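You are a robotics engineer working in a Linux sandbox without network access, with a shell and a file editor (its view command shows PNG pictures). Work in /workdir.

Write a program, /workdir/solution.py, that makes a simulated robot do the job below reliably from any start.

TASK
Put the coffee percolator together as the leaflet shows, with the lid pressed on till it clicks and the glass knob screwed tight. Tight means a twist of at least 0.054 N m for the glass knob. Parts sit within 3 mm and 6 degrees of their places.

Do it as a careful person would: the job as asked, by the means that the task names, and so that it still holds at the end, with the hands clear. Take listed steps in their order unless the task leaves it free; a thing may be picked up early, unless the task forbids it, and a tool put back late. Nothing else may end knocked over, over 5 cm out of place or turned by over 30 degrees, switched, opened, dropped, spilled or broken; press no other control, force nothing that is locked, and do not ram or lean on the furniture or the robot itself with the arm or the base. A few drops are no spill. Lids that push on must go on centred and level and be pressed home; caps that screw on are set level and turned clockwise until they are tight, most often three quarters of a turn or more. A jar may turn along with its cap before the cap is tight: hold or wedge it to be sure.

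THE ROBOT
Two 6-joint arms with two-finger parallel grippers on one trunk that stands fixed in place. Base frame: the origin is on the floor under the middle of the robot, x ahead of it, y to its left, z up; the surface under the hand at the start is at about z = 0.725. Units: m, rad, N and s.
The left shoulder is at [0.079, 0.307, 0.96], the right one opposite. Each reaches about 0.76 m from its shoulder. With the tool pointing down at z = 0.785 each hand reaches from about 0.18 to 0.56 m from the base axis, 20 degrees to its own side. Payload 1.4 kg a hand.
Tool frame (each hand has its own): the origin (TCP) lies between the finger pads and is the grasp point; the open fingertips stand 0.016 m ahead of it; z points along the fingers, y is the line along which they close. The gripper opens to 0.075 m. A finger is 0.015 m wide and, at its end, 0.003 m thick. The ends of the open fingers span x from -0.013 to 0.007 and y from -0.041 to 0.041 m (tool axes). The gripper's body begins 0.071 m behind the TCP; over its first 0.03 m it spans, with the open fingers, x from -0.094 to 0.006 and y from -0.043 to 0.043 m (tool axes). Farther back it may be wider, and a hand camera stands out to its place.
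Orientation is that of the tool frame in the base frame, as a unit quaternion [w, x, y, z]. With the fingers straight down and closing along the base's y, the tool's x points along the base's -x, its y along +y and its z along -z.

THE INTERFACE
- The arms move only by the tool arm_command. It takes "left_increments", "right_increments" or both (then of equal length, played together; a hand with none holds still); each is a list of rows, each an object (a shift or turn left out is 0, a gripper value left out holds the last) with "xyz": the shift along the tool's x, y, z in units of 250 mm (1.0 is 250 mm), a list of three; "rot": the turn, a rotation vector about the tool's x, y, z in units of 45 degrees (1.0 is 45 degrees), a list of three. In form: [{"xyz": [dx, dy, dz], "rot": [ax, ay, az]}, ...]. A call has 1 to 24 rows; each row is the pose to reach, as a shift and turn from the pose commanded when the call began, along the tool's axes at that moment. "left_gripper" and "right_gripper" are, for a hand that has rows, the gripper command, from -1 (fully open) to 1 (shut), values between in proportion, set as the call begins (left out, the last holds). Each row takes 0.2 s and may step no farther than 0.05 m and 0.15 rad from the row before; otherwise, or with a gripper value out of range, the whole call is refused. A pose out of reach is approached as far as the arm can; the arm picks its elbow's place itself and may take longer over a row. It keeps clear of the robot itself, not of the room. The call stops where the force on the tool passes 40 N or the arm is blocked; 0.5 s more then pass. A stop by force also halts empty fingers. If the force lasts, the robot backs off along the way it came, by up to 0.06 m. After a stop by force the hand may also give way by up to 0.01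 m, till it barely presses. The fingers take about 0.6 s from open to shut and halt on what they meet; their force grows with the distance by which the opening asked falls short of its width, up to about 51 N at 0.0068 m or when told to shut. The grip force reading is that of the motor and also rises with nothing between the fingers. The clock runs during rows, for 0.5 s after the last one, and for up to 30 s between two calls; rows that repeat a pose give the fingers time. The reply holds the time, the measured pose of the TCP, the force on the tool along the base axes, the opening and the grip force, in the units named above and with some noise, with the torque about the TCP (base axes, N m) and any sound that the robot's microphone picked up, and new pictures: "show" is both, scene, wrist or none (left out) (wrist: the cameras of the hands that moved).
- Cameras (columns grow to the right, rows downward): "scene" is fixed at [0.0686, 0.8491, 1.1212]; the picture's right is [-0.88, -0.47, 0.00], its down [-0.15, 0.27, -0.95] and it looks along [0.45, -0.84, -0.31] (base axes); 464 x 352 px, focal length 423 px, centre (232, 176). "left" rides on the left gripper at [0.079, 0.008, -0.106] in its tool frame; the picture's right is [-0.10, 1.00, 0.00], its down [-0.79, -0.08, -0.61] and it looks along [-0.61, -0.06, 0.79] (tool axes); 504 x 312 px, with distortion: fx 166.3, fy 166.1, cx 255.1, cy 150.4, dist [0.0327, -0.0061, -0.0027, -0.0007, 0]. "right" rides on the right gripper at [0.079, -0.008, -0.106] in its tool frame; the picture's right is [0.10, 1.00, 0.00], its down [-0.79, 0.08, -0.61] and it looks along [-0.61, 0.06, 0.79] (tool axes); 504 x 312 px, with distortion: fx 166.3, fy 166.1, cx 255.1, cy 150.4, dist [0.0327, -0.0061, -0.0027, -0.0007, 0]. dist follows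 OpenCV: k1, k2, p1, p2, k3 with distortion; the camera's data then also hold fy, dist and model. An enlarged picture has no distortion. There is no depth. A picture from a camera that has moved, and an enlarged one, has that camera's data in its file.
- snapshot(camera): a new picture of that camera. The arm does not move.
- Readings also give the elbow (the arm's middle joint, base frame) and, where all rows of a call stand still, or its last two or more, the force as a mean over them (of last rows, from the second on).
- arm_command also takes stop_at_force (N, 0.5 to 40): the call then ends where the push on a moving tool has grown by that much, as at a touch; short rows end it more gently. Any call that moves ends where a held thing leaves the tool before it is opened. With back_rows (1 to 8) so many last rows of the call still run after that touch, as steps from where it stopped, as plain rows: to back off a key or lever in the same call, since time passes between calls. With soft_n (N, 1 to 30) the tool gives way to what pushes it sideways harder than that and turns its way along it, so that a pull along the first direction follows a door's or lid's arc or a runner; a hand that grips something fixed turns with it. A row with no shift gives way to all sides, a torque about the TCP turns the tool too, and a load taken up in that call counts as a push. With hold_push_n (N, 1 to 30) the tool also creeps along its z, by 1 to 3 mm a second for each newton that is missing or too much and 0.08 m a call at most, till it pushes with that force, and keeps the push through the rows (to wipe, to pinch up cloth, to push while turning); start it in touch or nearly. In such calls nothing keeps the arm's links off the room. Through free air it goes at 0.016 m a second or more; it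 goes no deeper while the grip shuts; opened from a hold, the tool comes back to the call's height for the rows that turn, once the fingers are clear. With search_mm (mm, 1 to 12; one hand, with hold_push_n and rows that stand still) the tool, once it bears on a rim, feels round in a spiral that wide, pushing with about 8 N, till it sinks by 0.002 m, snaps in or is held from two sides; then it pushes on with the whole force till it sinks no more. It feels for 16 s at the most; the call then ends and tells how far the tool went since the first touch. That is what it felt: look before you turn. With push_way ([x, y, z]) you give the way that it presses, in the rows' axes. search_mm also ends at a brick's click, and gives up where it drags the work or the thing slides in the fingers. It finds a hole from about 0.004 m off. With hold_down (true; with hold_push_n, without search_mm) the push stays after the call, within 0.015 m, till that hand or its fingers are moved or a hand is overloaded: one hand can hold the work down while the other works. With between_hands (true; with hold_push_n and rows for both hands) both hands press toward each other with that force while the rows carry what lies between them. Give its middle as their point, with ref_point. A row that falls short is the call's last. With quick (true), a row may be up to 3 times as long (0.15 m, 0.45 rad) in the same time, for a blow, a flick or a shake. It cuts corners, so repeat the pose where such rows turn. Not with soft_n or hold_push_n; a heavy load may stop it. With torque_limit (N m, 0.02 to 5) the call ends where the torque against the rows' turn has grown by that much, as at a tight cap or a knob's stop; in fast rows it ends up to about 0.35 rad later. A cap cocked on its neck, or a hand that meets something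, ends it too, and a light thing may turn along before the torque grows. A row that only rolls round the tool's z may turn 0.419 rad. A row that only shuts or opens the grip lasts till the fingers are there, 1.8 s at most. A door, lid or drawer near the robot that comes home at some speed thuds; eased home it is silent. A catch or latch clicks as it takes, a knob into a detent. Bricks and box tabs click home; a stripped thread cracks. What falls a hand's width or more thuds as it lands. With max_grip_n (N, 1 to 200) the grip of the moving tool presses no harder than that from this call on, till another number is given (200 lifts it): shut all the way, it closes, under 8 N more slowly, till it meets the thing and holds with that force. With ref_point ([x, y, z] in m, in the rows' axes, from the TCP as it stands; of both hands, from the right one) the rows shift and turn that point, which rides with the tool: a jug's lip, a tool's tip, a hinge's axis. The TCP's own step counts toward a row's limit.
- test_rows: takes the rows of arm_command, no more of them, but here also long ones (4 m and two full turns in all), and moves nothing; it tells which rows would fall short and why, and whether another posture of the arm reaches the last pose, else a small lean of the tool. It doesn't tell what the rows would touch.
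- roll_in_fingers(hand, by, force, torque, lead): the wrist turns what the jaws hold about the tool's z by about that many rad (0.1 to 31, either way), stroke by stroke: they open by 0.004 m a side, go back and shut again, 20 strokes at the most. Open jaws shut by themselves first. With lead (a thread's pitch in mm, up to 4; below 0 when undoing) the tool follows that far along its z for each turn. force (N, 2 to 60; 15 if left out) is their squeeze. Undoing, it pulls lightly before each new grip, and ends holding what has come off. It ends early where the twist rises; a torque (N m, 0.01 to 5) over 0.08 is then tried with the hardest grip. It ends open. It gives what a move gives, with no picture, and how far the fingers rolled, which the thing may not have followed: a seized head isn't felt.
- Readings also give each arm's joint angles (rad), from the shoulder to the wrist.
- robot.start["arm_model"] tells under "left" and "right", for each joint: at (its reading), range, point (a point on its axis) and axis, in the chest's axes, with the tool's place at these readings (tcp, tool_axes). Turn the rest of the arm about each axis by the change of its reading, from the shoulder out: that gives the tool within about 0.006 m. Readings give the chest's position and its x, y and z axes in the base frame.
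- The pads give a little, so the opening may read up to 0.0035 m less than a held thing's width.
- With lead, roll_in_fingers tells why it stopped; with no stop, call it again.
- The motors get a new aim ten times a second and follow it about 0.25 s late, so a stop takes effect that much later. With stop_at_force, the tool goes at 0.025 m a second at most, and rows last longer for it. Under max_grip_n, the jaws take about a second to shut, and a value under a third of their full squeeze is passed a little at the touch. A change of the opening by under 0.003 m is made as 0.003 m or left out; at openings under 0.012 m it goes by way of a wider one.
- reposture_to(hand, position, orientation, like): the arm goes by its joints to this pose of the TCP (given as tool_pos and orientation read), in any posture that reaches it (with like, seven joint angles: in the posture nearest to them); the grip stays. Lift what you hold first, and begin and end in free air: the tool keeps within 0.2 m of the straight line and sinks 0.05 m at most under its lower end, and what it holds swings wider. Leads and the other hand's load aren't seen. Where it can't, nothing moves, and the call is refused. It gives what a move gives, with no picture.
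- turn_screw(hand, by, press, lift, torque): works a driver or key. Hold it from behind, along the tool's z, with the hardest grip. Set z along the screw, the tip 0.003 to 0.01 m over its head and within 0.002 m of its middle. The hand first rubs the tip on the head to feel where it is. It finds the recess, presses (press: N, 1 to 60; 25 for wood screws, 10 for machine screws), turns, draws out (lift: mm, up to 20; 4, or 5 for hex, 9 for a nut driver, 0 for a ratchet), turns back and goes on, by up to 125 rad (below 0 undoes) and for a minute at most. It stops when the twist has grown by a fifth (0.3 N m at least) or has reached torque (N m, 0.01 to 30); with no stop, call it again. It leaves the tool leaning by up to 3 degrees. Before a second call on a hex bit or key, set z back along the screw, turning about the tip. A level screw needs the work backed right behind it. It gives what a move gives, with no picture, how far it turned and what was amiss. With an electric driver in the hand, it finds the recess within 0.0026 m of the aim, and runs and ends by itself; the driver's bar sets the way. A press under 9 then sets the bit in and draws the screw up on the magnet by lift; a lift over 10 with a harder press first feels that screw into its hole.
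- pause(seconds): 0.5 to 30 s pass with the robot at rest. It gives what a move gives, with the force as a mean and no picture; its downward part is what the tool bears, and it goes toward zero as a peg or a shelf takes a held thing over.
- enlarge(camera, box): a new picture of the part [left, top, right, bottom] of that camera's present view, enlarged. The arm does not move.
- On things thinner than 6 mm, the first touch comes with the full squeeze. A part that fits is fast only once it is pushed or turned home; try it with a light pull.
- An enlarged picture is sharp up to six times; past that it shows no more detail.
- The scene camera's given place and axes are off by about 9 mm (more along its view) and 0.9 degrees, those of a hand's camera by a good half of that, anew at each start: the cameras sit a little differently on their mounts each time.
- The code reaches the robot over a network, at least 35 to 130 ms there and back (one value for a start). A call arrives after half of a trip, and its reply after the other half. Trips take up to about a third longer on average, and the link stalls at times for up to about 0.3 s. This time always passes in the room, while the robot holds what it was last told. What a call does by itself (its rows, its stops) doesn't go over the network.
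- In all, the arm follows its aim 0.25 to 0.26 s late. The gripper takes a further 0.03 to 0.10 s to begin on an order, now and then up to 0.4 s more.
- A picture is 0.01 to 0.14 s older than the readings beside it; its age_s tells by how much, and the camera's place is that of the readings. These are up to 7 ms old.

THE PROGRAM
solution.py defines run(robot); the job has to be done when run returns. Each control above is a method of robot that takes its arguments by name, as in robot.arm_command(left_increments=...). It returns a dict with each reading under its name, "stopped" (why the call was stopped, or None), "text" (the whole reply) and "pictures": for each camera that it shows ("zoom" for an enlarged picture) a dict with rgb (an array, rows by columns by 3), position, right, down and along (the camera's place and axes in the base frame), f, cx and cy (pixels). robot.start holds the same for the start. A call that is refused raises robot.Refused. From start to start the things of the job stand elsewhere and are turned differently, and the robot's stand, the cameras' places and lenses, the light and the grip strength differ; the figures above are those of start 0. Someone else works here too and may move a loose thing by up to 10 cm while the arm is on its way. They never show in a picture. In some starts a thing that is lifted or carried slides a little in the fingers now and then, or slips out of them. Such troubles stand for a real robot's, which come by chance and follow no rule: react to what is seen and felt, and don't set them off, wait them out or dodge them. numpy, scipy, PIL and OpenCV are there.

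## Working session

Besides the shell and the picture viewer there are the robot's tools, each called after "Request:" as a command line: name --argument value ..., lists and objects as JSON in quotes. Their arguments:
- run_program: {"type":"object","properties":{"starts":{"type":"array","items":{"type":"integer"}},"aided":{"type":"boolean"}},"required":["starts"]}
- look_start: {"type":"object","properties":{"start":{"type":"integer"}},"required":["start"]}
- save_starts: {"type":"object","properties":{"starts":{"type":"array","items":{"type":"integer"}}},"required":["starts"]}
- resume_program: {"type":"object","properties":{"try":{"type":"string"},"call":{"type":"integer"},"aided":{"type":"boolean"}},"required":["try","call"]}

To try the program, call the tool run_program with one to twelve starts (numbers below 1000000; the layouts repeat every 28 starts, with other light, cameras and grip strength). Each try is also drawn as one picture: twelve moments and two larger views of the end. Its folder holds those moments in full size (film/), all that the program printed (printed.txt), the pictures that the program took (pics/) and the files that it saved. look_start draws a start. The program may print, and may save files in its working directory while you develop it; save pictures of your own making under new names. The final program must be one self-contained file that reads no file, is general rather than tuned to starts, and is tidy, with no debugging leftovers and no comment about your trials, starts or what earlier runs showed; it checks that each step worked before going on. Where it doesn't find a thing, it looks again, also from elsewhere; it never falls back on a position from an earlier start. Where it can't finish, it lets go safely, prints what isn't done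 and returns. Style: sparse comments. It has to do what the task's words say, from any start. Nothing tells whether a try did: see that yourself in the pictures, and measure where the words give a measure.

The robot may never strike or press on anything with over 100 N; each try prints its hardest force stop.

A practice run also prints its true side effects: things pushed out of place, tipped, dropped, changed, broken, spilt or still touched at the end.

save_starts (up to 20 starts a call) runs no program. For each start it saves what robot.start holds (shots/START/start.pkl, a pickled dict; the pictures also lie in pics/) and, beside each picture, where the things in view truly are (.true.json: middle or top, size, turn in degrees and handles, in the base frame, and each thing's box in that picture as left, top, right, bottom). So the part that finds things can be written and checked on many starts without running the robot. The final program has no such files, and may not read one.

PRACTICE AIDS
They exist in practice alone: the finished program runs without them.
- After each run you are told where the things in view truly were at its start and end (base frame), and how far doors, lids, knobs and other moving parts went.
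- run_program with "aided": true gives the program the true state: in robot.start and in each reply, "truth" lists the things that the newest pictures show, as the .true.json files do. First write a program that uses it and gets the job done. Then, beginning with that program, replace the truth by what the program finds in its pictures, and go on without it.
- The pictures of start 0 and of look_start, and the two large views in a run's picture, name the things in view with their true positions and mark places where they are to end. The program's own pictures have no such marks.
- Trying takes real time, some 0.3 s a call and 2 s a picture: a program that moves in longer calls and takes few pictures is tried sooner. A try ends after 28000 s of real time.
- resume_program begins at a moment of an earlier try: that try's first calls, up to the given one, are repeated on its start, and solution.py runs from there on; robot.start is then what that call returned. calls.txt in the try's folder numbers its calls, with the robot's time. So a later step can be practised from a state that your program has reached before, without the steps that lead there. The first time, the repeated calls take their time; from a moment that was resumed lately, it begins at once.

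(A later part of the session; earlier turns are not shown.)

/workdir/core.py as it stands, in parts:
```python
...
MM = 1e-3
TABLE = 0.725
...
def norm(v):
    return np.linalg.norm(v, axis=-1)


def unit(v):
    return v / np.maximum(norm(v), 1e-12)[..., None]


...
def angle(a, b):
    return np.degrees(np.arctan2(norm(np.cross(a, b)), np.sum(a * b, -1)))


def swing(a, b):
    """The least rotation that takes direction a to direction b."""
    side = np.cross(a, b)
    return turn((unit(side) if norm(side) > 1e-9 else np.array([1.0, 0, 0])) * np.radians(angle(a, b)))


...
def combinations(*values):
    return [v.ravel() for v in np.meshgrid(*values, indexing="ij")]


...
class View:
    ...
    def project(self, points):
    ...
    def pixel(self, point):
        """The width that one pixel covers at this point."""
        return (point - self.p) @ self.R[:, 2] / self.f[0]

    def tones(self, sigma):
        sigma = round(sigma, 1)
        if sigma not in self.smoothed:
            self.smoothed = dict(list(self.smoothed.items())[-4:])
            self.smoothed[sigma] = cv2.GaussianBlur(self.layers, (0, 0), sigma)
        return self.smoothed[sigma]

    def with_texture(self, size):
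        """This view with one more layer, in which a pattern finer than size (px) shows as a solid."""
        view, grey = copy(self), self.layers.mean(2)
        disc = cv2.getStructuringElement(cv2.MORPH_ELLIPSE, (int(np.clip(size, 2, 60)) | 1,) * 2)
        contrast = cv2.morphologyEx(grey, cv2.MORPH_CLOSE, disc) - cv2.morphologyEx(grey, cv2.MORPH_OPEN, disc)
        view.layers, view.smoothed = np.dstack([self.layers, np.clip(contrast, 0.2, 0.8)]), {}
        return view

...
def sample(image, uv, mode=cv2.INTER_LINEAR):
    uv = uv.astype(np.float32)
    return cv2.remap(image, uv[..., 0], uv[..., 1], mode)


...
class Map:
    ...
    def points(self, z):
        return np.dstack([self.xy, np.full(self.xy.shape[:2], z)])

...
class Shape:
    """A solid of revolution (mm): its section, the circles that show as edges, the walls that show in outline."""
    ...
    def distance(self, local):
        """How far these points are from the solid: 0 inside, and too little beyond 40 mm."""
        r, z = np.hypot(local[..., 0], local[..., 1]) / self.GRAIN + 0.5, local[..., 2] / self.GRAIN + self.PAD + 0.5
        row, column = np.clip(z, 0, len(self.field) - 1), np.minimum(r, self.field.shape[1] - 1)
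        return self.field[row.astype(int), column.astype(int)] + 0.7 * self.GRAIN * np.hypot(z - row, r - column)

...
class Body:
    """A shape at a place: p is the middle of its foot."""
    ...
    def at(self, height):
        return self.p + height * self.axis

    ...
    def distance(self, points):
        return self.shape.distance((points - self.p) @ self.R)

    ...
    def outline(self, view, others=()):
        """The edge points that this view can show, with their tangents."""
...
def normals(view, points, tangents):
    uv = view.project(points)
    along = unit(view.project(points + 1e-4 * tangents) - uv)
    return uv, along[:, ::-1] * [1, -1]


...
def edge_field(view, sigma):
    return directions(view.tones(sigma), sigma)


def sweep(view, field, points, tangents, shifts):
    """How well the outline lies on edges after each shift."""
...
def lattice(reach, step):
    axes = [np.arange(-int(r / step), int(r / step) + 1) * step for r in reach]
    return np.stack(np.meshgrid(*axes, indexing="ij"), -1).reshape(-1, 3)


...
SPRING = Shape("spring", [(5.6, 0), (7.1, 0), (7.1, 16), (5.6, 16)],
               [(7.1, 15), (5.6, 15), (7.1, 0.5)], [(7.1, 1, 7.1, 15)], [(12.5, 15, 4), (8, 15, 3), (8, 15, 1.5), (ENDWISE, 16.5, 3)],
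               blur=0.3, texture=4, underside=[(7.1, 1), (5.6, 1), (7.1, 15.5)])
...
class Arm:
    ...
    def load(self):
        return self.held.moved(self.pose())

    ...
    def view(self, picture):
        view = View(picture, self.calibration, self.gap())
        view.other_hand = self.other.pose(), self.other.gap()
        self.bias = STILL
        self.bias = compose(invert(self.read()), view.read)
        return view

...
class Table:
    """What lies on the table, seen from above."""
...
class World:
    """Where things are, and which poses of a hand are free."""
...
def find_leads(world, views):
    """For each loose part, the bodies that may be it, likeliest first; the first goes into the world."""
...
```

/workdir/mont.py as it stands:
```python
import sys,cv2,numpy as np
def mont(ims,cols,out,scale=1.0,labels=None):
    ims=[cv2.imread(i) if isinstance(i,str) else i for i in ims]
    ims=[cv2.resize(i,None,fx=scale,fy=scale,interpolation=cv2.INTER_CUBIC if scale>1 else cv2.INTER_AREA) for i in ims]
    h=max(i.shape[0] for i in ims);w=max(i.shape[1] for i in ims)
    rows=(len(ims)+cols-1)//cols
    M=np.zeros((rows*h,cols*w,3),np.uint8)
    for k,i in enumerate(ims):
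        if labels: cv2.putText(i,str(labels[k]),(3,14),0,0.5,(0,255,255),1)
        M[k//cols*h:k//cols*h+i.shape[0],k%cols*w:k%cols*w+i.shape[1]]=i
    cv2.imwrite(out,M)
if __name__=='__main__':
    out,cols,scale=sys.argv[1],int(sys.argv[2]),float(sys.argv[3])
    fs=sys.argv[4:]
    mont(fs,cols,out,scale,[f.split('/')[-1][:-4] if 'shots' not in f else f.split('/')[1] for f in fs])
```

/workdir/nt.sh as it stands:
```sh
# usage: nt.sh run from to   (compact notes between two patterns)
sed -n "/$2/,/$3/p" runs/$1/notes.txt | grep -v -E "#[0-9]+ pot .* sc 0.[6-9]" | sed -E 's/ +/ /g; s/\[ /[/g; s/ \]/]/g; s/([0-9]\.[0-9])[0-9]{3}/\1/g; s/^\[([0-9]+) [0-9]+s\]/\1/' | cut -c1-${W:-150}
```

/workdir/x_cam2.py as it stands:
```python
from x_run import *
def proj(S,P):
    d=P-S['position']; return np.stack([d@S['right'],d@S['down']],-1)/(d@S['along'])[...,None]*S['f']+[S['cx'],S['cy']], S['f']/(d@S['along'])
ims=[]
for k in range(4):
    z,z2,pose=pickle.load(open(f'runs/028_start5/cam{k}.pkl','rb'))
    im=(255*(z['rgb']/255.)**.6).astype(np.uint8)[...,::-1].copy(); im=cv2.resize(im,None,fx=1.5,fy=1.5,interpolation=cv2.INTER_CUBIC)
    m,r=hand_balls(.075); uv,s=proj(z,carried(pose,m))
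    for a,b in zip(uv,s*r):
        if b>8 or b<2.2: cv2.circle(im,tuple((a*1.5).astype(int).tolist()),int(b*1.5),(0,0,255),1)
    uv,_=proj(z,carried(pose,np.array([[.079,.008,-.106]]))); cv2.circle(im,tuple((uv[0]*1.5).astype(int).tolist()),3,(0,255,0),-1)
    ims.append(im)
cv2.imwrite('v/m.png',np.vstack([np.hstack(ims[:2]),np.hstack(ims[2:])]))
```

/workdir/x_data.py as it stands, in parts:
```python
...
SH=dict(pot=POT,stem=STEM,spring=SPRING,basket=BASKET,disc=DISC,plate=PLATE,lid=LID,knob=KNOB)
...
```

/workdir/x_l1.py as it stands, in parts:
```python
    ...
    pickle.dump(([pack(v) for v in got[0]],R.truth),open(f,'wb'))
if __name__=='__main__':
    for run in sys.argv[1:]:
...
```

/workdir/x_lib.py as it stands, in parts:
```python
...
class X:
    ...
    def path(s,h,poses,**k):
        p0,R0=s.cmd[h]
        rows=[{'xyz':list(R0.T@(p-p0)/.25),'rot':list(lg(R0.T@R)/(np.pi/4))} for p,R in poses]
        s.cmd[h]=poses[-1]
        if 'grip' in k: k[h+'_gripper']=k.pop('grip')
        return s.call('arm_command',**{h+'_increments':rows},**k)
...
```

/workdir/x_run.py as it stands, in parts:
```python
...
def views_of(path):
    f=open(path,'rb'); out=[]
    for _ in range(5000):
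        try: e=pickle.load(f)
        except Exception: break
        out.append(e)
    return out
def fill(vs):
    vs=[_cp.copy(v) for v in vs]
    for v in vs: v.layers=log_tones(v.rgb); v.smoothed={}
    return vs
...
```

View /workdir/v/m.png

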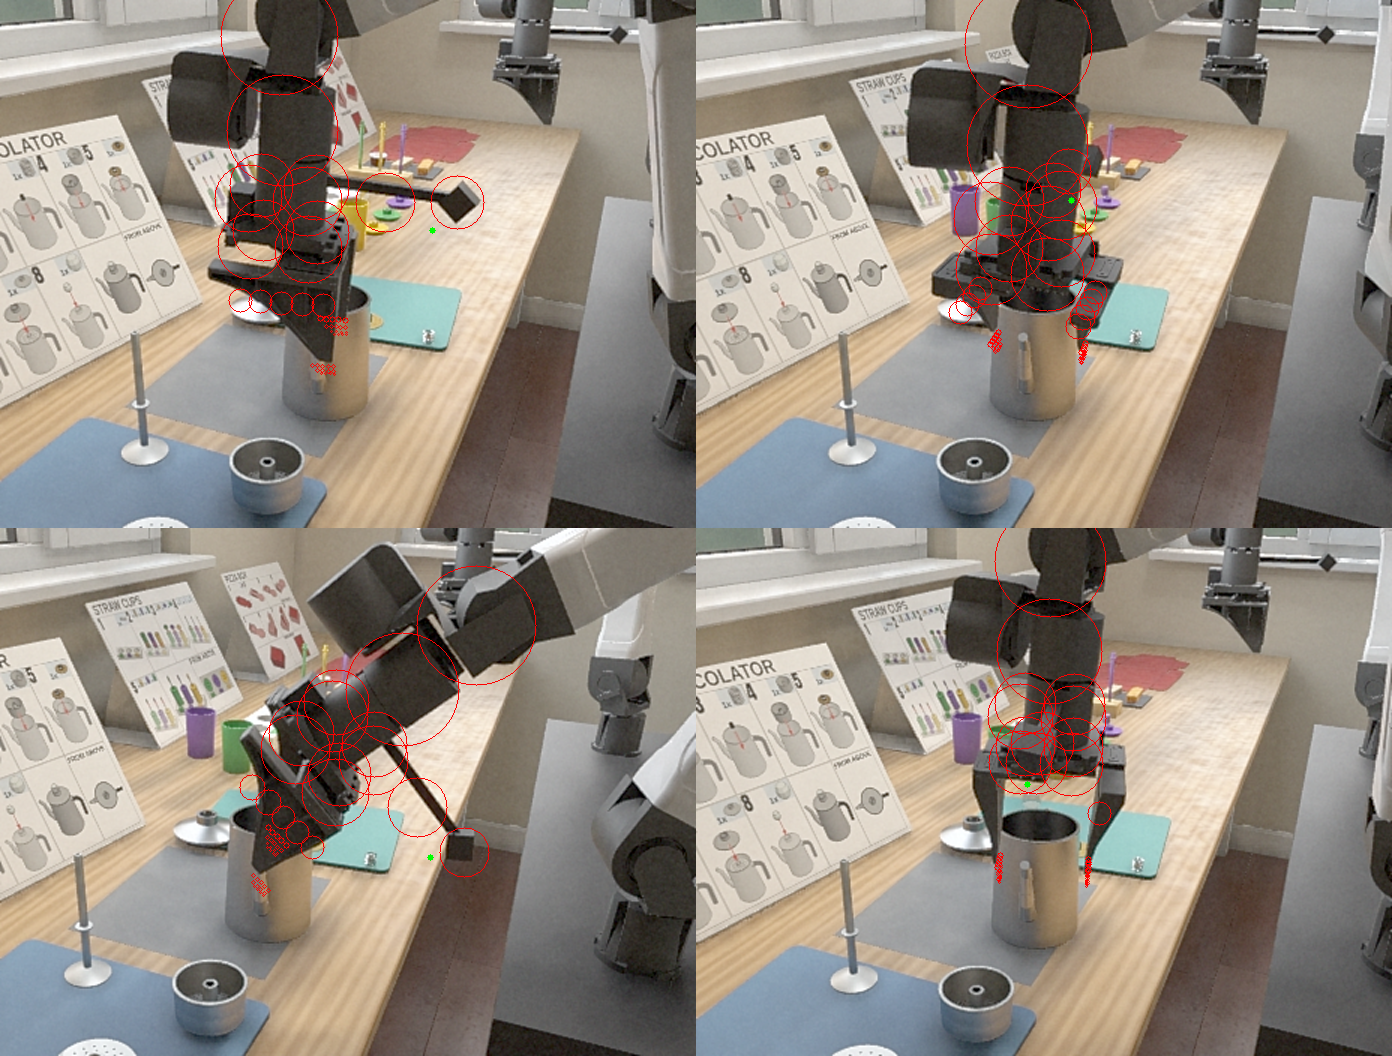

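```bash
cd /workdir && sed -i 's/z,z2,pose=/z2,z,pose=/; s/\*\*.6/**.4/; s/fx=1.5,fy=1.5/fx=1,fy=1/; s/\*1.5/*1/g; s/if b>8 or b<2.2: /if abs(b\/s[0]-.022)<.003 and np.allclose(a,uv[0]): /' x_cam2.py && python3 x_cam2.py
```

```text
(no output)
```

View /workdir/v/m.png

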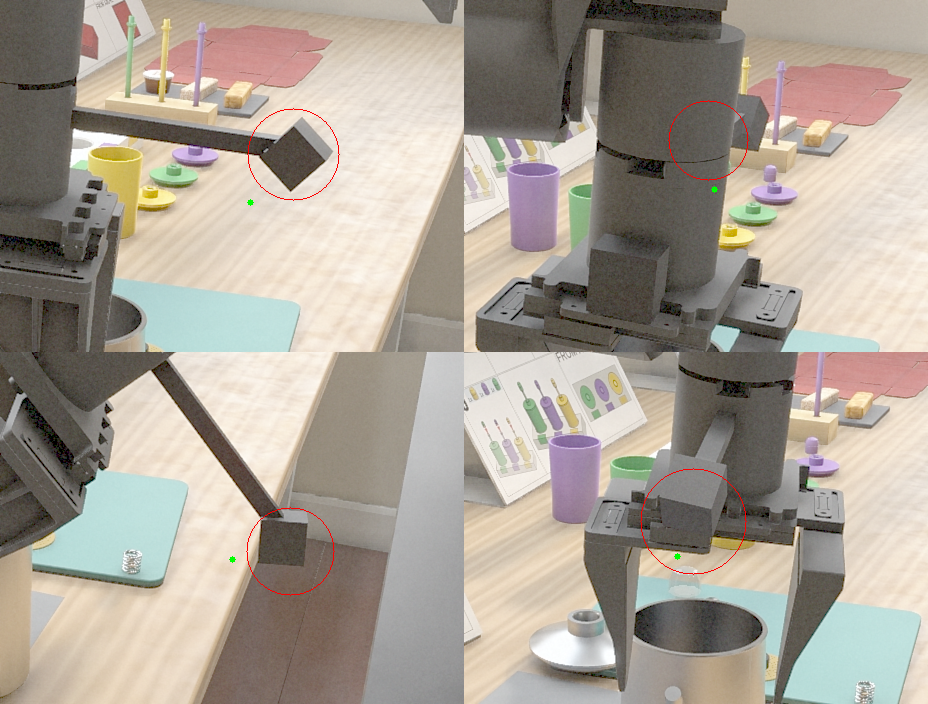

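```bash
cd /workdir && export OMP_NUM_THREADS=1; cat > x_l2.py <<'E'
from x_run import *
import sys,glob
P=builtins.print
core.note=lambda *a:None
for f in sys.argv[1:]:
    o=f.replace('sv_','ly_')
    if os.path.exists(o): continue
    V,T=pickle.load(open(f,'rb')); V=fill(V); W=World(); W.table=Table(V); keep=[]
    sp=core.spots
    def spy(*a):
        r=sp(*a); keep.append(r); return r
    core.spots=spy; L=find_leads(W,V); core.spots=sp
    pickle.dump((W,L,keep[0],T),open(o,'wb'))
E
R=$(ls /tmp/sv_*); A=$(echo "$R" | awk 'NR%2==0'); B=$(echo "$R" | awk 'NR%2==1'); timeout 550 python3 x_l2.py $A & timeout 550 python3 x_l2.py $B; wait
cat > x_l3.py <<'E'
from x_run import *
import glob
P=builtins.print
for f in sorted(glob.glob('/tmp/ly_*')):
    W,L,(clutter,stem,knob,spring),T=pickle.load(open(f,'rb')); M=W.table.map; pts=M.points(TABLE)
    s=f[8:-4].replace('_start',':')+' '
    for n in ('spring','knob'):
        if NAMES[n] not in T: s+=n+' ? '; continue
        c=np.array(T[NAMES[n]]['centre']); near=norm((pts-c)[...,:2])<.03
        rank=[k for k,b in enumerate(L[SH[n]]) if norm((b.p-c)[:2])<.035]
        s+='| %s t%-3d K %3.0f S %3.0f rank %s '%(n,T[NAMES[n]]['tilt'],knob[near].max()*1e3,spring[near].max()*1e3,rank[:1])
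    free=W.table.top&(W.table.off_beakers>.02)&(W.table.among_boards>-.12)
    for n in NAMES:
        if NAMES[n] in T: free&=norm((pts-T[NAMES[n]]['centre'])[...,:2])>SH[n].radius+.025
    s+='| rest K %3.0f S %3.0f'%(knob[free].max()*1e3,spring[free].max()*1e3)
    s+=' wrong '+' '.join(n for n in ('stem','basket','disc','plate','lid') if NAMES[n] in T and norm((L[SH[n]][0].middle-T[NAMES[n]]['centre'])[:2])>.04)
    P(s)
E
python3 x_l3.py
```

```text
022:2 | spring t0   K  21 S  81 rank [0] | knob t0   K 130 S  82 rank [0] | rest K  27 S  25 wrong 
022:5 | spring t0   K  27 S  76 rank [0] | knob t0   K 289 S  45 rank [0] | rest K   9 S  10 wrong 
022:8 | spring t0   K   6 S  46 rank [0] | knob t0   K  96 S  86 rank [0] | rest K   7 S  14 wrong 
022:9 | spring t0   K  81 S 136 rank [0] | knob t0   K 181 S  98 rank [0] | rest K  14 S  22 wrong 
023:0 | spring t0   K 126 S 153 rank [0] | knob t180 K 342 S 145 rank [0] | rest K  26 S  21 wrong 
023:1 | spring t0   K  51 S  50 rank [0] | knob t0   K 171 S  79 rank [0] | rest K  59 S  22 wrong 
023:11 | spring t90  K  25 S  31 rank [0] | knob t0   K  71 S  50 rank [0] | rest K  24 S  15 wrong 
023:12 | spring t0   K  90 S 158 rank [0] | knob t0   K 218 S  76 rank [0] | rest K 102 S  22 wrong 
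023:3 | spring t0   K   0 S  63 rank [0] | knob t180 K  96 S  63 rank [0] | rest K   9 S   8 wrong 
023:4 | spring t0   K 155 S 168 rank [0] | knob t0   K 211 S  65 rank [0] | rest K  55 S  11 wrong 
023:6 | spring t90  K   1 S  33 rank [0] | knob t0   K  98 S  39 rank [0] | rest K   7 S  10 wrong 
024:0 | spring t0   K 116 S 145 rank [0] | knob t180 K 347 S 138 rank [0] | rest K  24 S  19 wrong 
024:11 | spring t90  K  27 S  29 rank [0] | knob t0   K  70 S  48 rank [0] | rest K  25 S  16 wrong 
024:2 | spring t0   K  16 S  74 rank [0] | knob t0   K 132 S  84 rank [0] | rest K  18 S  24 wrong 
024:3 | spring t0   K   0 S  65 rank [0] | knob t180 K  98 S  63 rank [0] | rest K  14 S  25 wrong 
024:8 | spring t0   K   6 S  48 rank [0] | knob t0   K  86 S  86 rank [0] | rest K   8 S  13 wrong 
024:9 | spring t0   K  75 S 125 rank [0] | knob t0   K 183 S  97 rank [0] | rest K  14 S  20 wrong 
025:0 | spring t0   K 118 S 149 rank [0] | knob t180 K 340 S 146 rank [0] | rest K  24 S  20 wrong 
025:11 | spring t90  K  24 S  33 rank [0] | knob t0   K  64 S  53 rank [0] | rest K  23 S  15 wrong 
025:2 | spring t0   K  19 S  77 rank [0] | knob t0   K 134 S  84 rank [0] | rest K  28 S  25 wrong 
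025:28 | spring t0   K 132 S 147 rank [0] | knob t180 K 323 S 184 rank [0] | rest K  25 S  10 wrong 
025:3 | spring t0   K   1 S  67 rank [0] | knob t180 K  97 S  61 rank [0] | rest K  10 S  22 wrong 
025:31 | spring t0   K   0 S  59 rank [0] | knob t180 K  83 S  51 rank [0] | rest K  12 S  10 wrong 
027:28 | spring t0   K 135 S 155 rank [0] | knob t180 K 328 S 170 rank [0] | rest K  26 S  11 wrong 
027:29 | spring t0   K  93 S 100 rank [0] | knob t0   K 206 S  83 rank [0] | rest K  60 S  16 wrong 
027:32 | spring t0   K 159 S 182 rank [0] | knob t0   K 257 S  36 rank [0] | rest K  64 S  17 wrong 
027:34 | spring t90  K   0 S  28 rank [0] | knob t0   K  50 S  28 rank [0] | rest K   5 S   6 wrong 
027:35 | spring t0   K  35 S  78 rank [0] | knob t0   K 256 S 118 rank [0] | rest K  26 S  14 wrong 
027:38 | spring t0   K 140 S 175 rank [] | knob t0   K  55 S  38 rank [1] | rest K  34 S  16 wrong 
027:39 | spring t90  K  10 S  50 rank [0] | knob t0   K 149 S  83 rank [0] | rest K  20 S  12 wrong 
027:40 | spring t0   K 119 S 164 rank [0] | knob t0   K 182 S  95 rank [0] | rest K 131 S  26 wrong 
```

```bash
cd /workdir && export OMP_NUM_THREADS=1; cat > x_g1.py <<'E'
from x_run import *
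import glob
P=builtins.print
out=[]
for f in sorted(glob.glob('runs/02[2-7]*/views.pkl')):
    try: V=views_of(f)
    except Exception as e: P(f,e); continue
    for e in V:
        if e[5].shape is SPRING and e[2] in('examine','sight','held','seated'): out.append((f.split('/')[1],)+e)
pickle.dump(out,open('/tmp/springs.pkl','wb')); P(len(out),{t:sum(e[3]==t for e in out) for t in('examine','sight','held','seated')},sorted({e[0] for e in out}))
E
timeout 500 python3 x_g1.py
```

```text
192 {'examine': 68, 'sight': 32, 'held': 81, 'seated': 11} ['027_start28', '027_start29', '027_start32', '027_start34', '027_start35', '027_start38', '027_start39', '027_start40']
```

```bash
cd /workdir && export OMP_NUM_THREADS=1; cat > x_g2.py <<'E'
from x_run import *
P=builtins.print
S=pickle.load(open('/tmp/springs.pkl','rb'))
COILS=Shape("spring", [(5.6, 0), (7.1, 0), (7.1, 16), (5.6, 16)],[(7.3,z) for z in (2,4,6,8,10,12,14)])
def grain(b,vs,others,mm=.3):
    tot=[]
    for v in vs:
        o=Body(COILS,b.p,b.axis).outline(v,others)
        if len(o[0])>8: tot.append(sweep(v,edge_field(v,max(1,mm*MM/v.pixel(b.middle))),*o,np.zeros((1,3)))[0])
    return np.mean(tot) if tot else 0
if __name__=='__main__':
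  for run,N,call,tag,hand,vs,b,g,others,T,h in S:
    vs=fill(vs); 
    d=norm((b.middle-T['centre'])[:2])*1000 if T else -1
    if tag=='held' and not (run.endswith('34') and call<170 or N%5==0): continue
    P(run[-2:],N,tag[:4],'%.2f'%b.score,'t%.0f/%s'%(b.tilt,T and T['tilt']),'d%.0f'%d,'v%.0f'%min(angle(unit(vs[0].p-b.middle),b.axis),angle(unit(vs[0].p-b.middle),-b.axis)),'G %.2f'%grain(b,vs,others),end=' | ' if N%2 else '\n')
E
timeout 500 python3 x_g2.py
```

```text
28 20 exam 0.70 t2/0 d13 v15 G 0.41
28 21 exam 0.70 t2/0 d13 v15 G 0.41 | 28 22 sigh 0.82 t1/0 d19 v47 G 0.50
28 23 sigh 0.85 t1/0 d15 v53 G 0.43 | 28 43 seat 0.79 t3/0 d14 v18 G 0.21 | 29 31 exam 0.81 t3/0 d25 v28 G 0.40 | 29 32 exam 0.81 t3/0 d25 v28 G 0.40
29 33 sigh 0.82 t1/0 d27 v36 G 0.44 | 29 34 sigh 0.86 t2/0 d30 v46 G 0.40
29 35 held 0.89 t0/0 d27 v46 G 0.39 | 29 37 exam 0.74 t1/0 d9 v22 G 0.48 | 29 38 exam 0.80 t2/0 d10 v43 G 0.33
29 39 sigh 0.84 t1/0 d12 v45 G 0.50 | 29 40 sigh 0.86 t1/0 d9 v49 G 0.46
29 50 held 0.72 t0/2 d18 v52 G 0.31
29 68 seat 0.80 t1/0 d15 v28 G 0.38
32 32 exam 0.77 t3/0 d8 v18 G 0.36
32 33 exam 0.83 t5/0 d9 v45 G 0.56 | 32 34 sigh 0.86 t1/0 d8 v49 G 0.46
32 35 sigh 0.88 t1/0 d9 v57 G 0.50 | 32 45 held 0.77 t2/1 d10 v64 G 0.36 | 32 63 seat 0.84 t2/0 d10 v28 G 0.35 | 34 22 exam 0.70 t89/90 d2 v76 G 0.17
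34 23 exam 0.79 t90/90 d5 v59 G 0.40 | 34 24 sigh 0.73 t90/90 d10 v54 G 0.32
34 25 sigh 0.80 t90/90 d10 v48 G 0.38 | 34 26 held 0.91 t94/89 d8 v51 G 0.52
34 27 held 0.90 t90/85 d8 v51 G 0.62 | 34 28 exam 0.63 t9/90 d6 v3 G 0.15
34 29 exam 0.63 t9/90 d6 v3 G 0.15 | 34 30 sigh 0.54 t2/90 d11 v39 G 0.25
34 31 sigh 0.55 t2/90 d4 v50 G 0.15 | 34 32 held 0.46 t41/89 d4 v85 G -0.20
34 45 held 0.60 t1/90 d11 v85 G -0.13 | 34 65 held 0.61 t1/90 d11 v85 G -0.11 | 34 85 held 0.67 t3/90 d11 v90 G -0.08 | 34 105 held 0.69 t0/90 d11 v90 G -0.16 | 34 120 held 0.61 t0/90 d10 v90 G -0.42
34 127 seat 0.30 t2/90 d164 v27 G 0.21 | 34 128 exam 0.66 t8/90 d10 v7 G 0.16
34 129 exam 0.65 t89/90 d11 v79 G 0.31 | 34 130 exam 0.35 t90/90 d750 v80 G -0.11
34 131 exam 0.53 t6/90 d754 v50 G 0.30 | 34 132 sigh 0.68 t88/90 d8 v22 G 0.32
34 133 sigh 0.60 t88/90 d6 v16 G 0.48 | 34 139 seat 0.28 t1/90 d164 v27 G 0.14 | 34 140 exam 0.62 t4/90 d9 v15 G 0.02
34 141 exam 0.67 t89/90 d11 v79 G 0.28 | 34 142 sigh 0.76 t89/90 d6 v29 G 0.46
34 143 sigh 0.72 t87/90 d9 v18 G 0.27 | 34 145 exam 0.59 t4/90 d10 v7 G 0.17 | 34 146 exam 0.67 t90/90 d11 v79 G 0.31
34 147 exam 0.44 t90/90 d447 v86 G 0.08 | 34 148 exam 0.46 t89/90 d453 v89 G -0.04
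34 149 exam 0.28 t90/90 d450 v67 G 0.09 | 34 150 exam 0.34 t90/90 d452 v79 G 0.04
34 151 exam 0.53 t2/90 d757 v47 G 0.23 | 34 152 exam 0.56 t4/90 d753 v47 G 0.30
34 153 sigh 0.72 t90/90 d14 v32 G 0.39 | 34 154 sigh 0.79 t90/90 d5 v24 G 0.39
34 155 held 0.80 t89/90 d5 v20 G 0.24 | 34 157 exam 0.80 t1/180 d8 v14 G 0.37 | 34 158 exam 0.80 t1/180 d8 v14 G 0.37
34 159 sigh 0.75 t2/180 d3 v45 G 0.34 | 34 160 sigh 0.81 t2/180 d2 v52 G 0.39
34 170 held 0.72 t1/179 d10 v55 G 0.34
34 188 seat 0.74 t1/180 d9 v23 G 0.18
35 24 exam 0.80 t0/0 d24 v26 G 0.60
35 25 exam 0.80 t1/0 d27 v39 G 0.65 | 35 26 sigh 0.79 t1/0 d25 v43 G 0.56
35 27 sigh 0.83 t2/0 d26 v52 G 0.51 | 35 47 seat 0.82 t2/0 d22 v30 G 0.30 | 38 22 exam 0.24 t90/0 d170 v80 G -0.01
38 23 exam 0.24 t90/0 d170 v80 G -0.01 | 38 25 exam 0.26 t90/0 d694 v74 G 0.01 | 38 26 exam 0.26 t90/0 d694 v74 G 0.01
38 27 exam 0.25 t90/0 d175 v56 G 0.07 | 38 28 exam 0.26 t90/0 d177 v48 G 0.04
38 34 seat 0.38 t1/0 d314 v24 G 0.12
38 35 exam 0.33 t89/0 d604 v82 G 0.05 | 38 36 exam 0.33 t89/0 d604 v82 G 0.05
38 37 exam 0.40 t91/0 d481 v70 G 0.03 | 38 38 exam 0.76 t90/0 d485 v51 G 0.70
38 40 exam 0.24 t90/0 d169 v79 G -0.00
38 41 exam 0.27 t89/0 d175 v52 G 0.08 | 38 42 exam 0.60 t90/0 d495 v65 G 0.00
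38 43 exam 0.60 t90/0 d495 v65 G 0.00 | 38 44 exam 0.22 t90/0 d523 v82 G 0.05
38 45 exam 0.22 t90/0 d523 v82 G 0.05 | 38 46 exam 0.06 t90/0 d411 v68 G 0.02
38 47 exam 0.07 t90/0 d420 v52 G 0.05 | 38 53 seat 0.29 t2/0 d315 v27 G -0.04 | 38 54 exam 0.23 t90/0 d690 v74 G 0.08
38 55 exam 0.26 t90/0 d690 v58 G 0.11 | 38 56 exam 0.36 t89/0 d181 v74 G -0.01
38 57 exam 0.36 t89/0 d181 v74 G -0.01 | 38 58 exam 0.19 t90/0 d463 v89 G 0.09
38 59 exam 0.39 t90/0 d465 v74 G -0.04 | 38 61 exam 0.30 t89/0 d553 v82 G 0.07 | 38 62 exam 0.30 t89/0 d553 v82 G 0.07
38 63 exam 0.49 t89/0 d744 v84 G -0.09 | 38 64 exam 0.49 t89/0 d744 v84 G -0.09
39 28 exam 0.70 t89/90 d19 v59 G 0.25
39 29 exam 0.70 t89/90 d19 v59 G 0.25 | 39 30 sigh 0.59 t89/90 d19 v86 G -0.02
39 31 sigh 0.62 t89/90 d23 v87 G 0.06 | 39 34 exam 0.61 t7/90 d18 v35 G 0.02
39 35 exam 0.73 t90/90 d21 v56 G 0.26 | 39 36 sigh 0.78 t90/90 d18 v34 G 0.38
39 37 sigh 0.84 t90/90 d17 v25 G 0.43 | 39 40 exam 0.75 t5/0 d15 v16 G 0.34
39 41 exam 0.78 t3/0 d17 v42 G 0.34 | 39 42 sigh 0.81 t1/0 d15 v41 G 0.36
39 43 sigh 0.90 t1/0 d16 v49 G 0.36 | 39 65 held 0.76 t0/7 d23 v46 G 0.31 | 39 87 seat 0.79 t1/0 d24 v29 G 0.28 | 40 34 exam 0.83 t1/0 d20 v39 G 0.54
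40 35 exam 0.86 t1/0 d18 v47 G 0.52 | 40 36 sigh 0.93 t1/0 d16 v51 G 0.57
40 37 sigh 0.92 t1/0 d11 v61 G 0.51 | 40 40 exam 0.87 t3/0 d16 v19 G 0.41
40 41 exam 0.87 t3/0 d16 v19 G 0.41 | 40 42 sigh 0.81 t1/0 d18 v44 G 0.46
40 43 sigh 0.90 t0/0 d20 v46 G 0.51 | 40 63 seat 0.76 t2/0 d15 v19 G 0.31 | 
```

```bash
cd /workdir && W=130 ./nt.sh 027_start39 "===== spring" "aim" | head -24; cd runs && python3 /workdir/mont.py /workdir/v/m.png 4 0.62 027_start39/ov/02[89]a* 027_start39/ov/03[0-5]a* 027_start34/ov/131a* 027_start34/ov/152a* 027_start38/ov/038a* 027_start38/ov/042a*
```

```text
126 ===== spring
130 #28 examine right spring sc 0.70 d [-0.6 -1.4 1.5] da 89.2 tilt 89.2 [0.44 0.7]
133 #29 examine right spring sc 0.70 d [-0.6 -1.4 1.5] da 89.2 tilt 89.2 [0.49 0.68]
133 offset [4. -4. 0.] -20.002
133 plan right 3 -180 (array([0.388, -0.087, 0.732]), array([-0.5 , 0.87, 0.]))
137 #30 sight right spring sc 0.59 d [-1.5 2.9 -3.4] da 0.5 tilt 88.9
139 press 2 None [0.6 -0.0 0.7] [-5.2, -2.8, 5.6] None
139 felt -2.0
142 #31 sight right spring sc 0.62 d [3.2 0.4 2.3] da 0.2 tilt 89.0
147 gripped 15.2 [0.654 0.1 0.2]
149 #32 held right spring sc 0.77 d [1.6 1.1 -0.4] da 0.3 tilt 89.2
151 #33 held right spring sc 0.58 d [0. -0.1 -0.1] da 0.0 tilt 90.4
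153 press 2 None [0.3 -0.0 0.7] [-2.5, -1.2, 4.7] None
153 put down [0.3 -0.168 1.8]
159 #34 examine left spring sc 0.61 d [-5.4 -12.9 -2.8] da 97.1 tilt 7.2 [0.61 0.6]
162 #35 examine left spring sc 0.73 d [-7.4 -15.8 -2.4] da 1.1 tilt 90.0 [0.6 0.73]
162 offset [14. -4. 0.] -30.002
162 plan left 0 -55 (array([0.384, -0.016, 0.725]), array([0., 0., 1.]))
166 #36 sight left spring sc 0.78 d [4.7 5.4 -5.] da 1.8 tilt 90.1
168 press 2 None [0.3 -0.0 0.7] [-1.5, 2.1, 5.9] None
168 felt -4.4
171 #37 sight left spring sc 0.84 d [-0.8 -0.3 2.9] da 0.5 tilt 90.1
175 gripped 13.7 [0.5 -0.9 -0.1]
177 #38 held left spring sc 0.88 d [-0.1 0.3 -1.1] da 0.0 tilt 90.5
```

View /workdir/v/m.png

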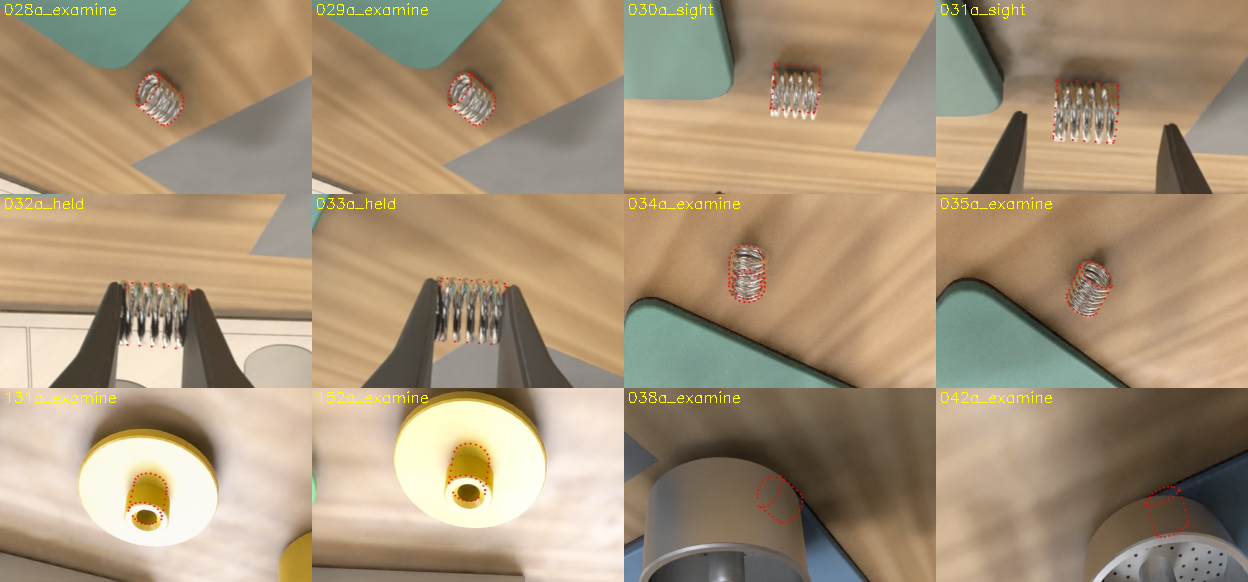

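```bash
cd /workdir && export OMP_NUM_THREADS=1; cat > x_g3.py <<'E'
from x_g2 import *
ims=[]
for run,N,call,tag,hand,vs,b,g,others,T,h in S:
    if (run[-2:],N) in (('39',30),('39',31),('34',22),('34',30)):
        v=fill(vs)[0]; o=Body(COILS,b.p,b.axis).outline(v,others); uv,n=normals(v,*o); im=v.rgb[...,::-1].copy()
        P(N,len(uv),v.pixel(b.middle)*1e3,[round(grain(b,[v],others,mm),2) for mm in (.15,.3,.45,.6)])
        c=v.project(b.middle).astype(int); k=4; im=cv2.resize(im[c[1]-70:c[1]+70,c[0]-70:c[0]+70],None,fx=k/2,fy=k/2) ; k=2
        for a,d in zip((uv-c+70)*k,n): t=d[::-1]*[1,-1]*4; cv2.line(im,tuple((a-t).astype(int).tolist()),tuple((a+t).astype(int).tolist()),(0,0,255))
        ims.append(cv2.resize(im,(280,280)))
cv2.imwrite('v/m.png',np.hstack(ims))
E
python3 x_g3.py
```

```text
22 84 0.24920676596697927 [np.float64(0.17), np.float64(0.17), np.float64(0.17), np.float64(0.15)]
30 85 0.2196907446364651 [np.float64(0.21), np.float64(0.25), np.float64(0.32), np.float64(0.39)]
30 84 0.20485093086770587 [np.float64(0.04), np.float64(-0.02), np.float64(-0.1), np.float64(-0.17)]
31 91 0.15041496718320244 [np.float64(0.13), np.float64(0.06), np.float64(-0.01), np.float64(-0.1)]
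```

View /workdir/v/m.png

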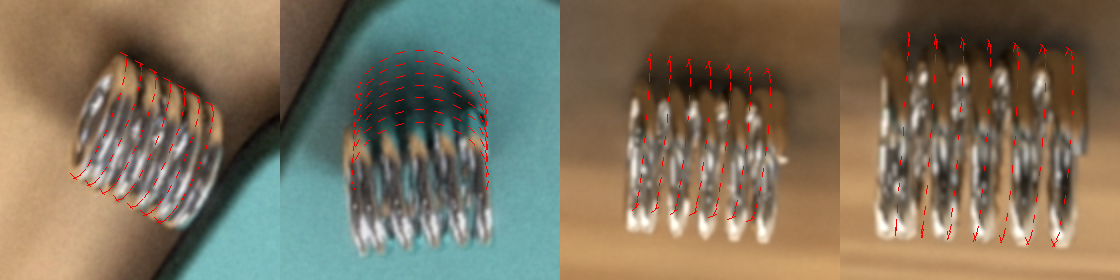

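```bash
cd /workdir && export OMP_NUM_THREADS=1; cat > x_g4.py <<'E'
from x_run import *
P=builtins.print
S=pickle.load(open('/tmp/springs.pkl','rb'))
def coils(body, view, c=.15, s=.4):
    side = unit(np.cross(body.axis, view.p - body.p))
    near = np.cross(side, body.axis)
    a, z = (v[:, None] for v in combinations(np.linspace(-0.9, 0.9, 13), np.linspace(0.1, 0.9, 31)))
    uv, n = normals(view, body.at(z * body.shape.height) + body.shape.radius * (np.cos(a) * near + np.sin(a) * side), np.cos(a) * side - np.sin(a) * near)
    step = max(s * MM / view.pixel(body.middle), 1)
    ends = sample(view.tones(1)[..., :3].mean(2), uv + step * np.array([n, -n, n[:, ::-1] * [1, -1], n[:, ::-1] * [-1, 1]]))
    across, along = ((ends[::2] - ends[1::2]) ** 2).mean(1)
    return (across - along) / (across + along + c ** 2), across**.5
if __name__=='__main__':
  R={}
  for run,N,call,tag,hand,vs,b,g,others,T,h in S:
    vs=fill(vs); d=norm((b.middle-T['centre'])[:2])*1000
    ok=d<40 and min(abs(b.tilt-T['tilt']),abs(180-b.tilt-T['tilt']))<25
    k='right' if ok else 'turned' if d<40 else 'false'
    G=[coils(b,v) for v in vs]
    R.setdefault((tag,k),[]).append((max(g[0] for g in G),b.score,run[-2:],N))
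  for k in sorted(R):
    a=sorted(R[k],reverse=k[1]!='right'); P(k,len(a),'median %.2f'%np.median([x[0] for x in a]),' '.join('%.2f/%.2f(%s#%d)'%x for x in a[:9]))
E
python3 x_g4.py
```

```text
('examine', 'false') 36 median 0.02 0.66/0.53(34#151) 0.44/0.23(38#54) 0.38/0.53(34#131) 0.36/0.56(34#152) 0.14/0.76(38#38) 0.12/0.33(38#36) 0.12/0.33(38#35) 0.11/0.40(38#37) 0.11/0.60(38#43)
('examine', 'right') 26 median 0.32 0.08/0.80(34#157) 0.08/0.80(34#158) 0.09/0.81(29#31) 0.09/0.81(29#32) 0.09/0.77(32#32) 0.14/0.87(40#40) 0.14/0.87(40#41) 0.15/0.75(39#40) 0.19/0.74(29#37)
('examine', 'turned') 6 median 0.05 0.29/0.61(39#34) 0.17/0.59(34#145) 0.06/0.66(34#128) 0.04/0.63(34#29) 0.04/0.63(34#28) -0.17/0.62(34#140)
('held', 'right') 53 median 0.49 -0.41/0.59(34#121) 0.19/0.84(29#36) 0.23/0.87(39#39) 0.31/0.88(39#38) 0.33/0.89(29#35) 0.33/0.80(34#155) 0.34/0.78(40#49) 0.35/0.67(34#174) 0.37/0.74(34#182)
('held', 'turned') 28 median -0.16 0.85/0.71(34#37) 0.06/0.54(34#73) -0.01/0.61(34#65) -0.01/0.64(34#109) -0.03/0.60(34#45) -0.08/0.67(34#85) -0.08/0.54(34#41) -0.09/0.63(34#77) -0.12/0.67(34#97)
('seated', 'false') 4 median 0.11 0.21/0.30(34#127) 0.18/0.28(34#139) 0.04/0.38(38#34) 0.01/0.29(38#53)
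('seated', 'right') 7 median 0.22 0.18/0.82(35#47) 0.20/0.80(29#68) 0.21/0.74(34#188) 0.22/0.79(28#43) 0.25/0.76(40#63) 0.32/0.84(32#63) 0.32/0.79(39#87)
('sight', 'right') 30 median 0.38 0.11/0.59(39#30) 0.15/0.72(34#143) 0.19/0.75(34#159) 0.19/0.62(39#31) 0.21/0.81(39#42) 0.25/0.68(34#132) 0.26/0.79(34#154) 0.28/0.78(39#36) 0.30/0.84(39#37)
('sight', 'turned') 2 median -0.08 -0.02/0.54(34#30) -0.14/0.55(34#31)
```

```bash
cd /workdir && export OMP_NUM_THREADS=1; cat > x_g5.py <<'E'
from x_g4 import *
def cover(body,view,mode=0):
    sight=unit(body.middle-view.p); R=swing(UP,sight)
    pts=body.middle+lattice([.014,.014,0],.8*MM)@R.T
    solid=(body.distance(pts[:,None]+sight*np.arange(-.012,.012,.7*MM)[:,None])==0).any(1)
    uv=view.project(pts)[None]
    px=view.pixel(body.middle)
    if mode==0:
        lay=view.with_texture(body.shape.texture/px).layers[...,3]
    else:
        g=view.layers.mean(2); s=max(.7,.15*MM/px); d=np.abs(cv2.GaussianBlur(g,(0,0),s)-cv2.GaussianBlur(g,(0,0),max(.5*MM/px,2*s)))
        lay=np.clip(cv2.GaussianBlur(d,(0,0),.6*MM/px),.015,.05)
    t=sample(lay,uv)[0]; t=(t-(.2 if mode==0 else .015))/(.6 if mode==0 else .035)
    return t[solid].mean()-t[~solid].mean()
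for mode in (0,1):
  R={}
  for run,N,call,tag,hand,vs,b,g,others,T,h in S:
    if tag in('held','seated'): continue
    vs=fill(vs); d=norm((b.middle-T['centre'])[:2])*1000
    ok=d<40 and min(abs(b.tilt-T['tilt']),abs(180-b.tilt-T['tilt']))<25
    k='right' if ok else 'turned' if d<40 else 'false'
    R.setdefault((tag,k),[]).append((cover(b,vs[0],mode),b.score,run[-2:],N))
  for k in sorted(R):
    a=sorted(R[k],reverse=k[1]!='right'); P(k,len(a),'median %.2f'%np.median([x[0] for x in a]),' '.join('%.2f/%.2f(%s#%d)'%x for x in a[:7]))
E
python3 x_g5.py
```

```text
('examine', 'false') 36 median 0.00 0.10/0.30(38#62) 0.10/0.30(38#61) 0.09/0.53(34#131) 0.09/0.56(34#152) 0.08/0.53(34#151) 0.08/0.44(34#147) 0.06/0.23(38#54)
('examine', 'right') 26 median 0.68 0.23/0.70(28#20) 0.23/0.70(28#21) 0.53/0.70(39#28) 0.53/0.70(39#29) 0.61/0.80(34#157) 0.61/0.80(34#158) 0.63/0.70(34#22)
('examine', 'turned') 6 median 0.56 0.79/0.61(39#34) 0.61/0.66(34#128) 0.58/0.62(34#140) 0.55/0.59(34#145) 0.48/0.63(34#29) 0.48/0.63(34#28)
('sight', 'right') 30 median 0.79 0.09/0.60(34#133) 0.41/0.75(34#159) 0.45/0.59(39#30) 0.59/0.68(34#132) 0.63/0.76(34#142) 0.65/0.81(34#160) 0.66/0.62(39#31)
('sight', 'turned') 2 median 0.52 0.59/0.55(34#31) 0.46/0.54(34#30)
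('examine', 'false') 36 median 0.05 0.39/0.53(34#151) 0.29/0.56(34#152) 0.25/0.53(34#131) 0.21/0.30(38#62) 0.21/0.30(38#61) 0.13/0.39(38#59) 0.13/0.44(34#147)
('examine', 'right') 26 median 0.86 0.70/0.70(28#20) 0.70/0.70(28#21) 0.71/0.80(35#25) 0.71/0.80(35#24) 0.72/0.70(34#22) 0.73/0.79(34#23) 0.77/0.80(34#157)
('examine', 'turned') 6 median 0.71 0.91/0.61(39#34) 0.74/0.66(34#128) 0.71/0.62(34#140) 0.70/0.59(34#145) 0.69/0.63(34#29) 0.69/0.63(34#28)
('sight', 'right') 30 median 0.83 0.18/0.60(34#133) 0.62/0.80(34#25) 0.66/0.83(35#27) 0.66/0.73(34#24) 0.68/0.84(39#37) 0.76/0.78(39#36) 0.76/0.81(34#160)
('sight', 'turned') 2 median 0.52 0.55/0.55(34#31) 0.50/0.54(34#30)
```

```bash
cd /workdir && export OMP_NUM_THREADS=1; cat > x_g5.py <<'E'
from x_g4 import *
def cover(body,view):
    sight=unit(body.middle-view.p); grid=lattice([.014,.014,0],.7*MM)
    pts=body.middle+grid@swing(UP,sight).T
    d=body.distance(pts[:,None]+sight*np.arange(-.012,.012,.7*MM)[:,None]).min(1)
    px=view.pixel(body.middle)
    g=view.tones(.7)[...,:3].mean(2); e=np.abs(g-cv2.GaussianBlur(g,(0,0),max(.5*MM/px,1.4)))
    t=np.clip((sample(cv2.GaussianBlur(e,(0,0),.6*MM/px),view.project(pts)[None])[0]-.015)/.035,0,1)
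    bore=(d>1.5*MM)&(norm(grid)<5*MM)
    return t[d==0].mean()-t[d>1.5*MM].mean(), t[bore].sum()/(bore.sum()+5), t[d==0].mean()
R={}
for run,N,call,tag,hand,vs,b,g,others,T,h in S:
    vs=fill(vs); d=norm((b.middle-T['centre'])[:2])*1000
    ok=d<40 and min(abs(b.tilt-T['tilt']),abs(180-b.tilt-T['tilt']))<25
    k='right' if ok else 'turned' if d<40 else 'false'
    R.setdefault((tag,k),[]).append((*cover(b,vs[0]),run[-2:],N))
for k in sorted(R):
    a=sorted(R[k],reverse=k[1]!='right'); P(k,len(a),' '.join('%.2f/%.2f/%.2f(%s#%d)'%x for x in a[:5]))
    a=sorted(R[k],key=lambda x:-x[1]); P('     bore',' '.join('%.2f/%.2f/%.2f(%s#%d)'%x for x in a[:7] if x[1]>0))
E
python3 x_g5.py
```

```text
('examine', 'false') 36 0.46/0.00/0.56(34#151) 0.38/0.00/0.49(34#152) 0.34/0.00/0.46(34#131) 0.15/0.00/0.17(38#59) 0.14/0.00/0.18(38#62)
     bore 
('examine', 'right') 26 0.77/0.00/0.96(34#22) 0.79/0.00/1.00(35#25) 0.80/0.00/1.00(35#24) 0.80/0.00/0.80(28#20) 0.80/0.00/0.80(28#21)
     bore 0.97/0.17/0.98(39#40) 0.99/0.02/1.00(40#40) 0.99/0.02/1.00(40#41) 0.80/0.00/0.80(28#20) 0.80/0.00/0.80(28#21) 0.87/0.00/0.96(34#157) 0.87/0.00/0.96(34#158)
('examine', 'turned') 6 0.97/0.00/0.97(39#34) 0.83/0.86/0.89(34#140) 0.83/0.94/0.95(34#128) 0.79/0.94/0.91(34#145) 0.78/0.94/0.98(34#29)
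     bore 0.78/0.94/0.98(34#28) 0.78/0.94/0.98(34#29) 0.83/0.94/0.95(34#128) 0.79/0.94/0.91(34#145) 0.83/0.86/0.89(34#140)
('held', 'right') 53 0.40/0.00/1.00(32#45) 0.41/0.00/1.00(32#53) 0.43/0.00/1.00(32#49) 0.44/0.00/0.80(35#33) 0.49/0.00/0.97(34#170)
     bore 0.57/0.04/1.00(34#155) 0.70/0.03/1.00(34#156)
('held', 'turned') 28 0.54/0.00/0.89(34#32) 0.42/0.00/1.00(34#77) 0.36/0.00/0.99(34#93) 0.34/0.00/0.95(34#53) 0.33/0.00/0.99(34#65)
     bore 
('seated', 'false') 4 0.19/0.00/0.44(38#34) 0.15/0.00/0.30(38#53) -0.04/0.00/0.20(34#139) -0.04/0.00/0.22(34#127)
     bore 
('seated', 'right') 7 0.35/0.00/0.76(32#63) 0.39/0.00/0.74(39#87) 0.40/0.00/0.77(29#68) 0.44/0.01/0.77(40#63) 0.47/0.07/0.76(28#43)
     bore 0.47/0.07/0.76(28#43) 0.44/0.01/0.77(40#63)
('sight', 'right') 30 0.22/0.35/0.39(34#133) 0.70/0.00/1.00(34#25) 0.72/0.00/1.00(39#37) 0.73/0.00/1.00(35#27) 0.73/0.00/0.99(34#24)
     bore 0.22/0.35/0.39(34#133) 0.83/0.05/0.98(34#143)
('sight', 'turned') 2 0.58/0.00/0.87(34#31) 0.55/0.00/0.76(34#30)
     bore 
```

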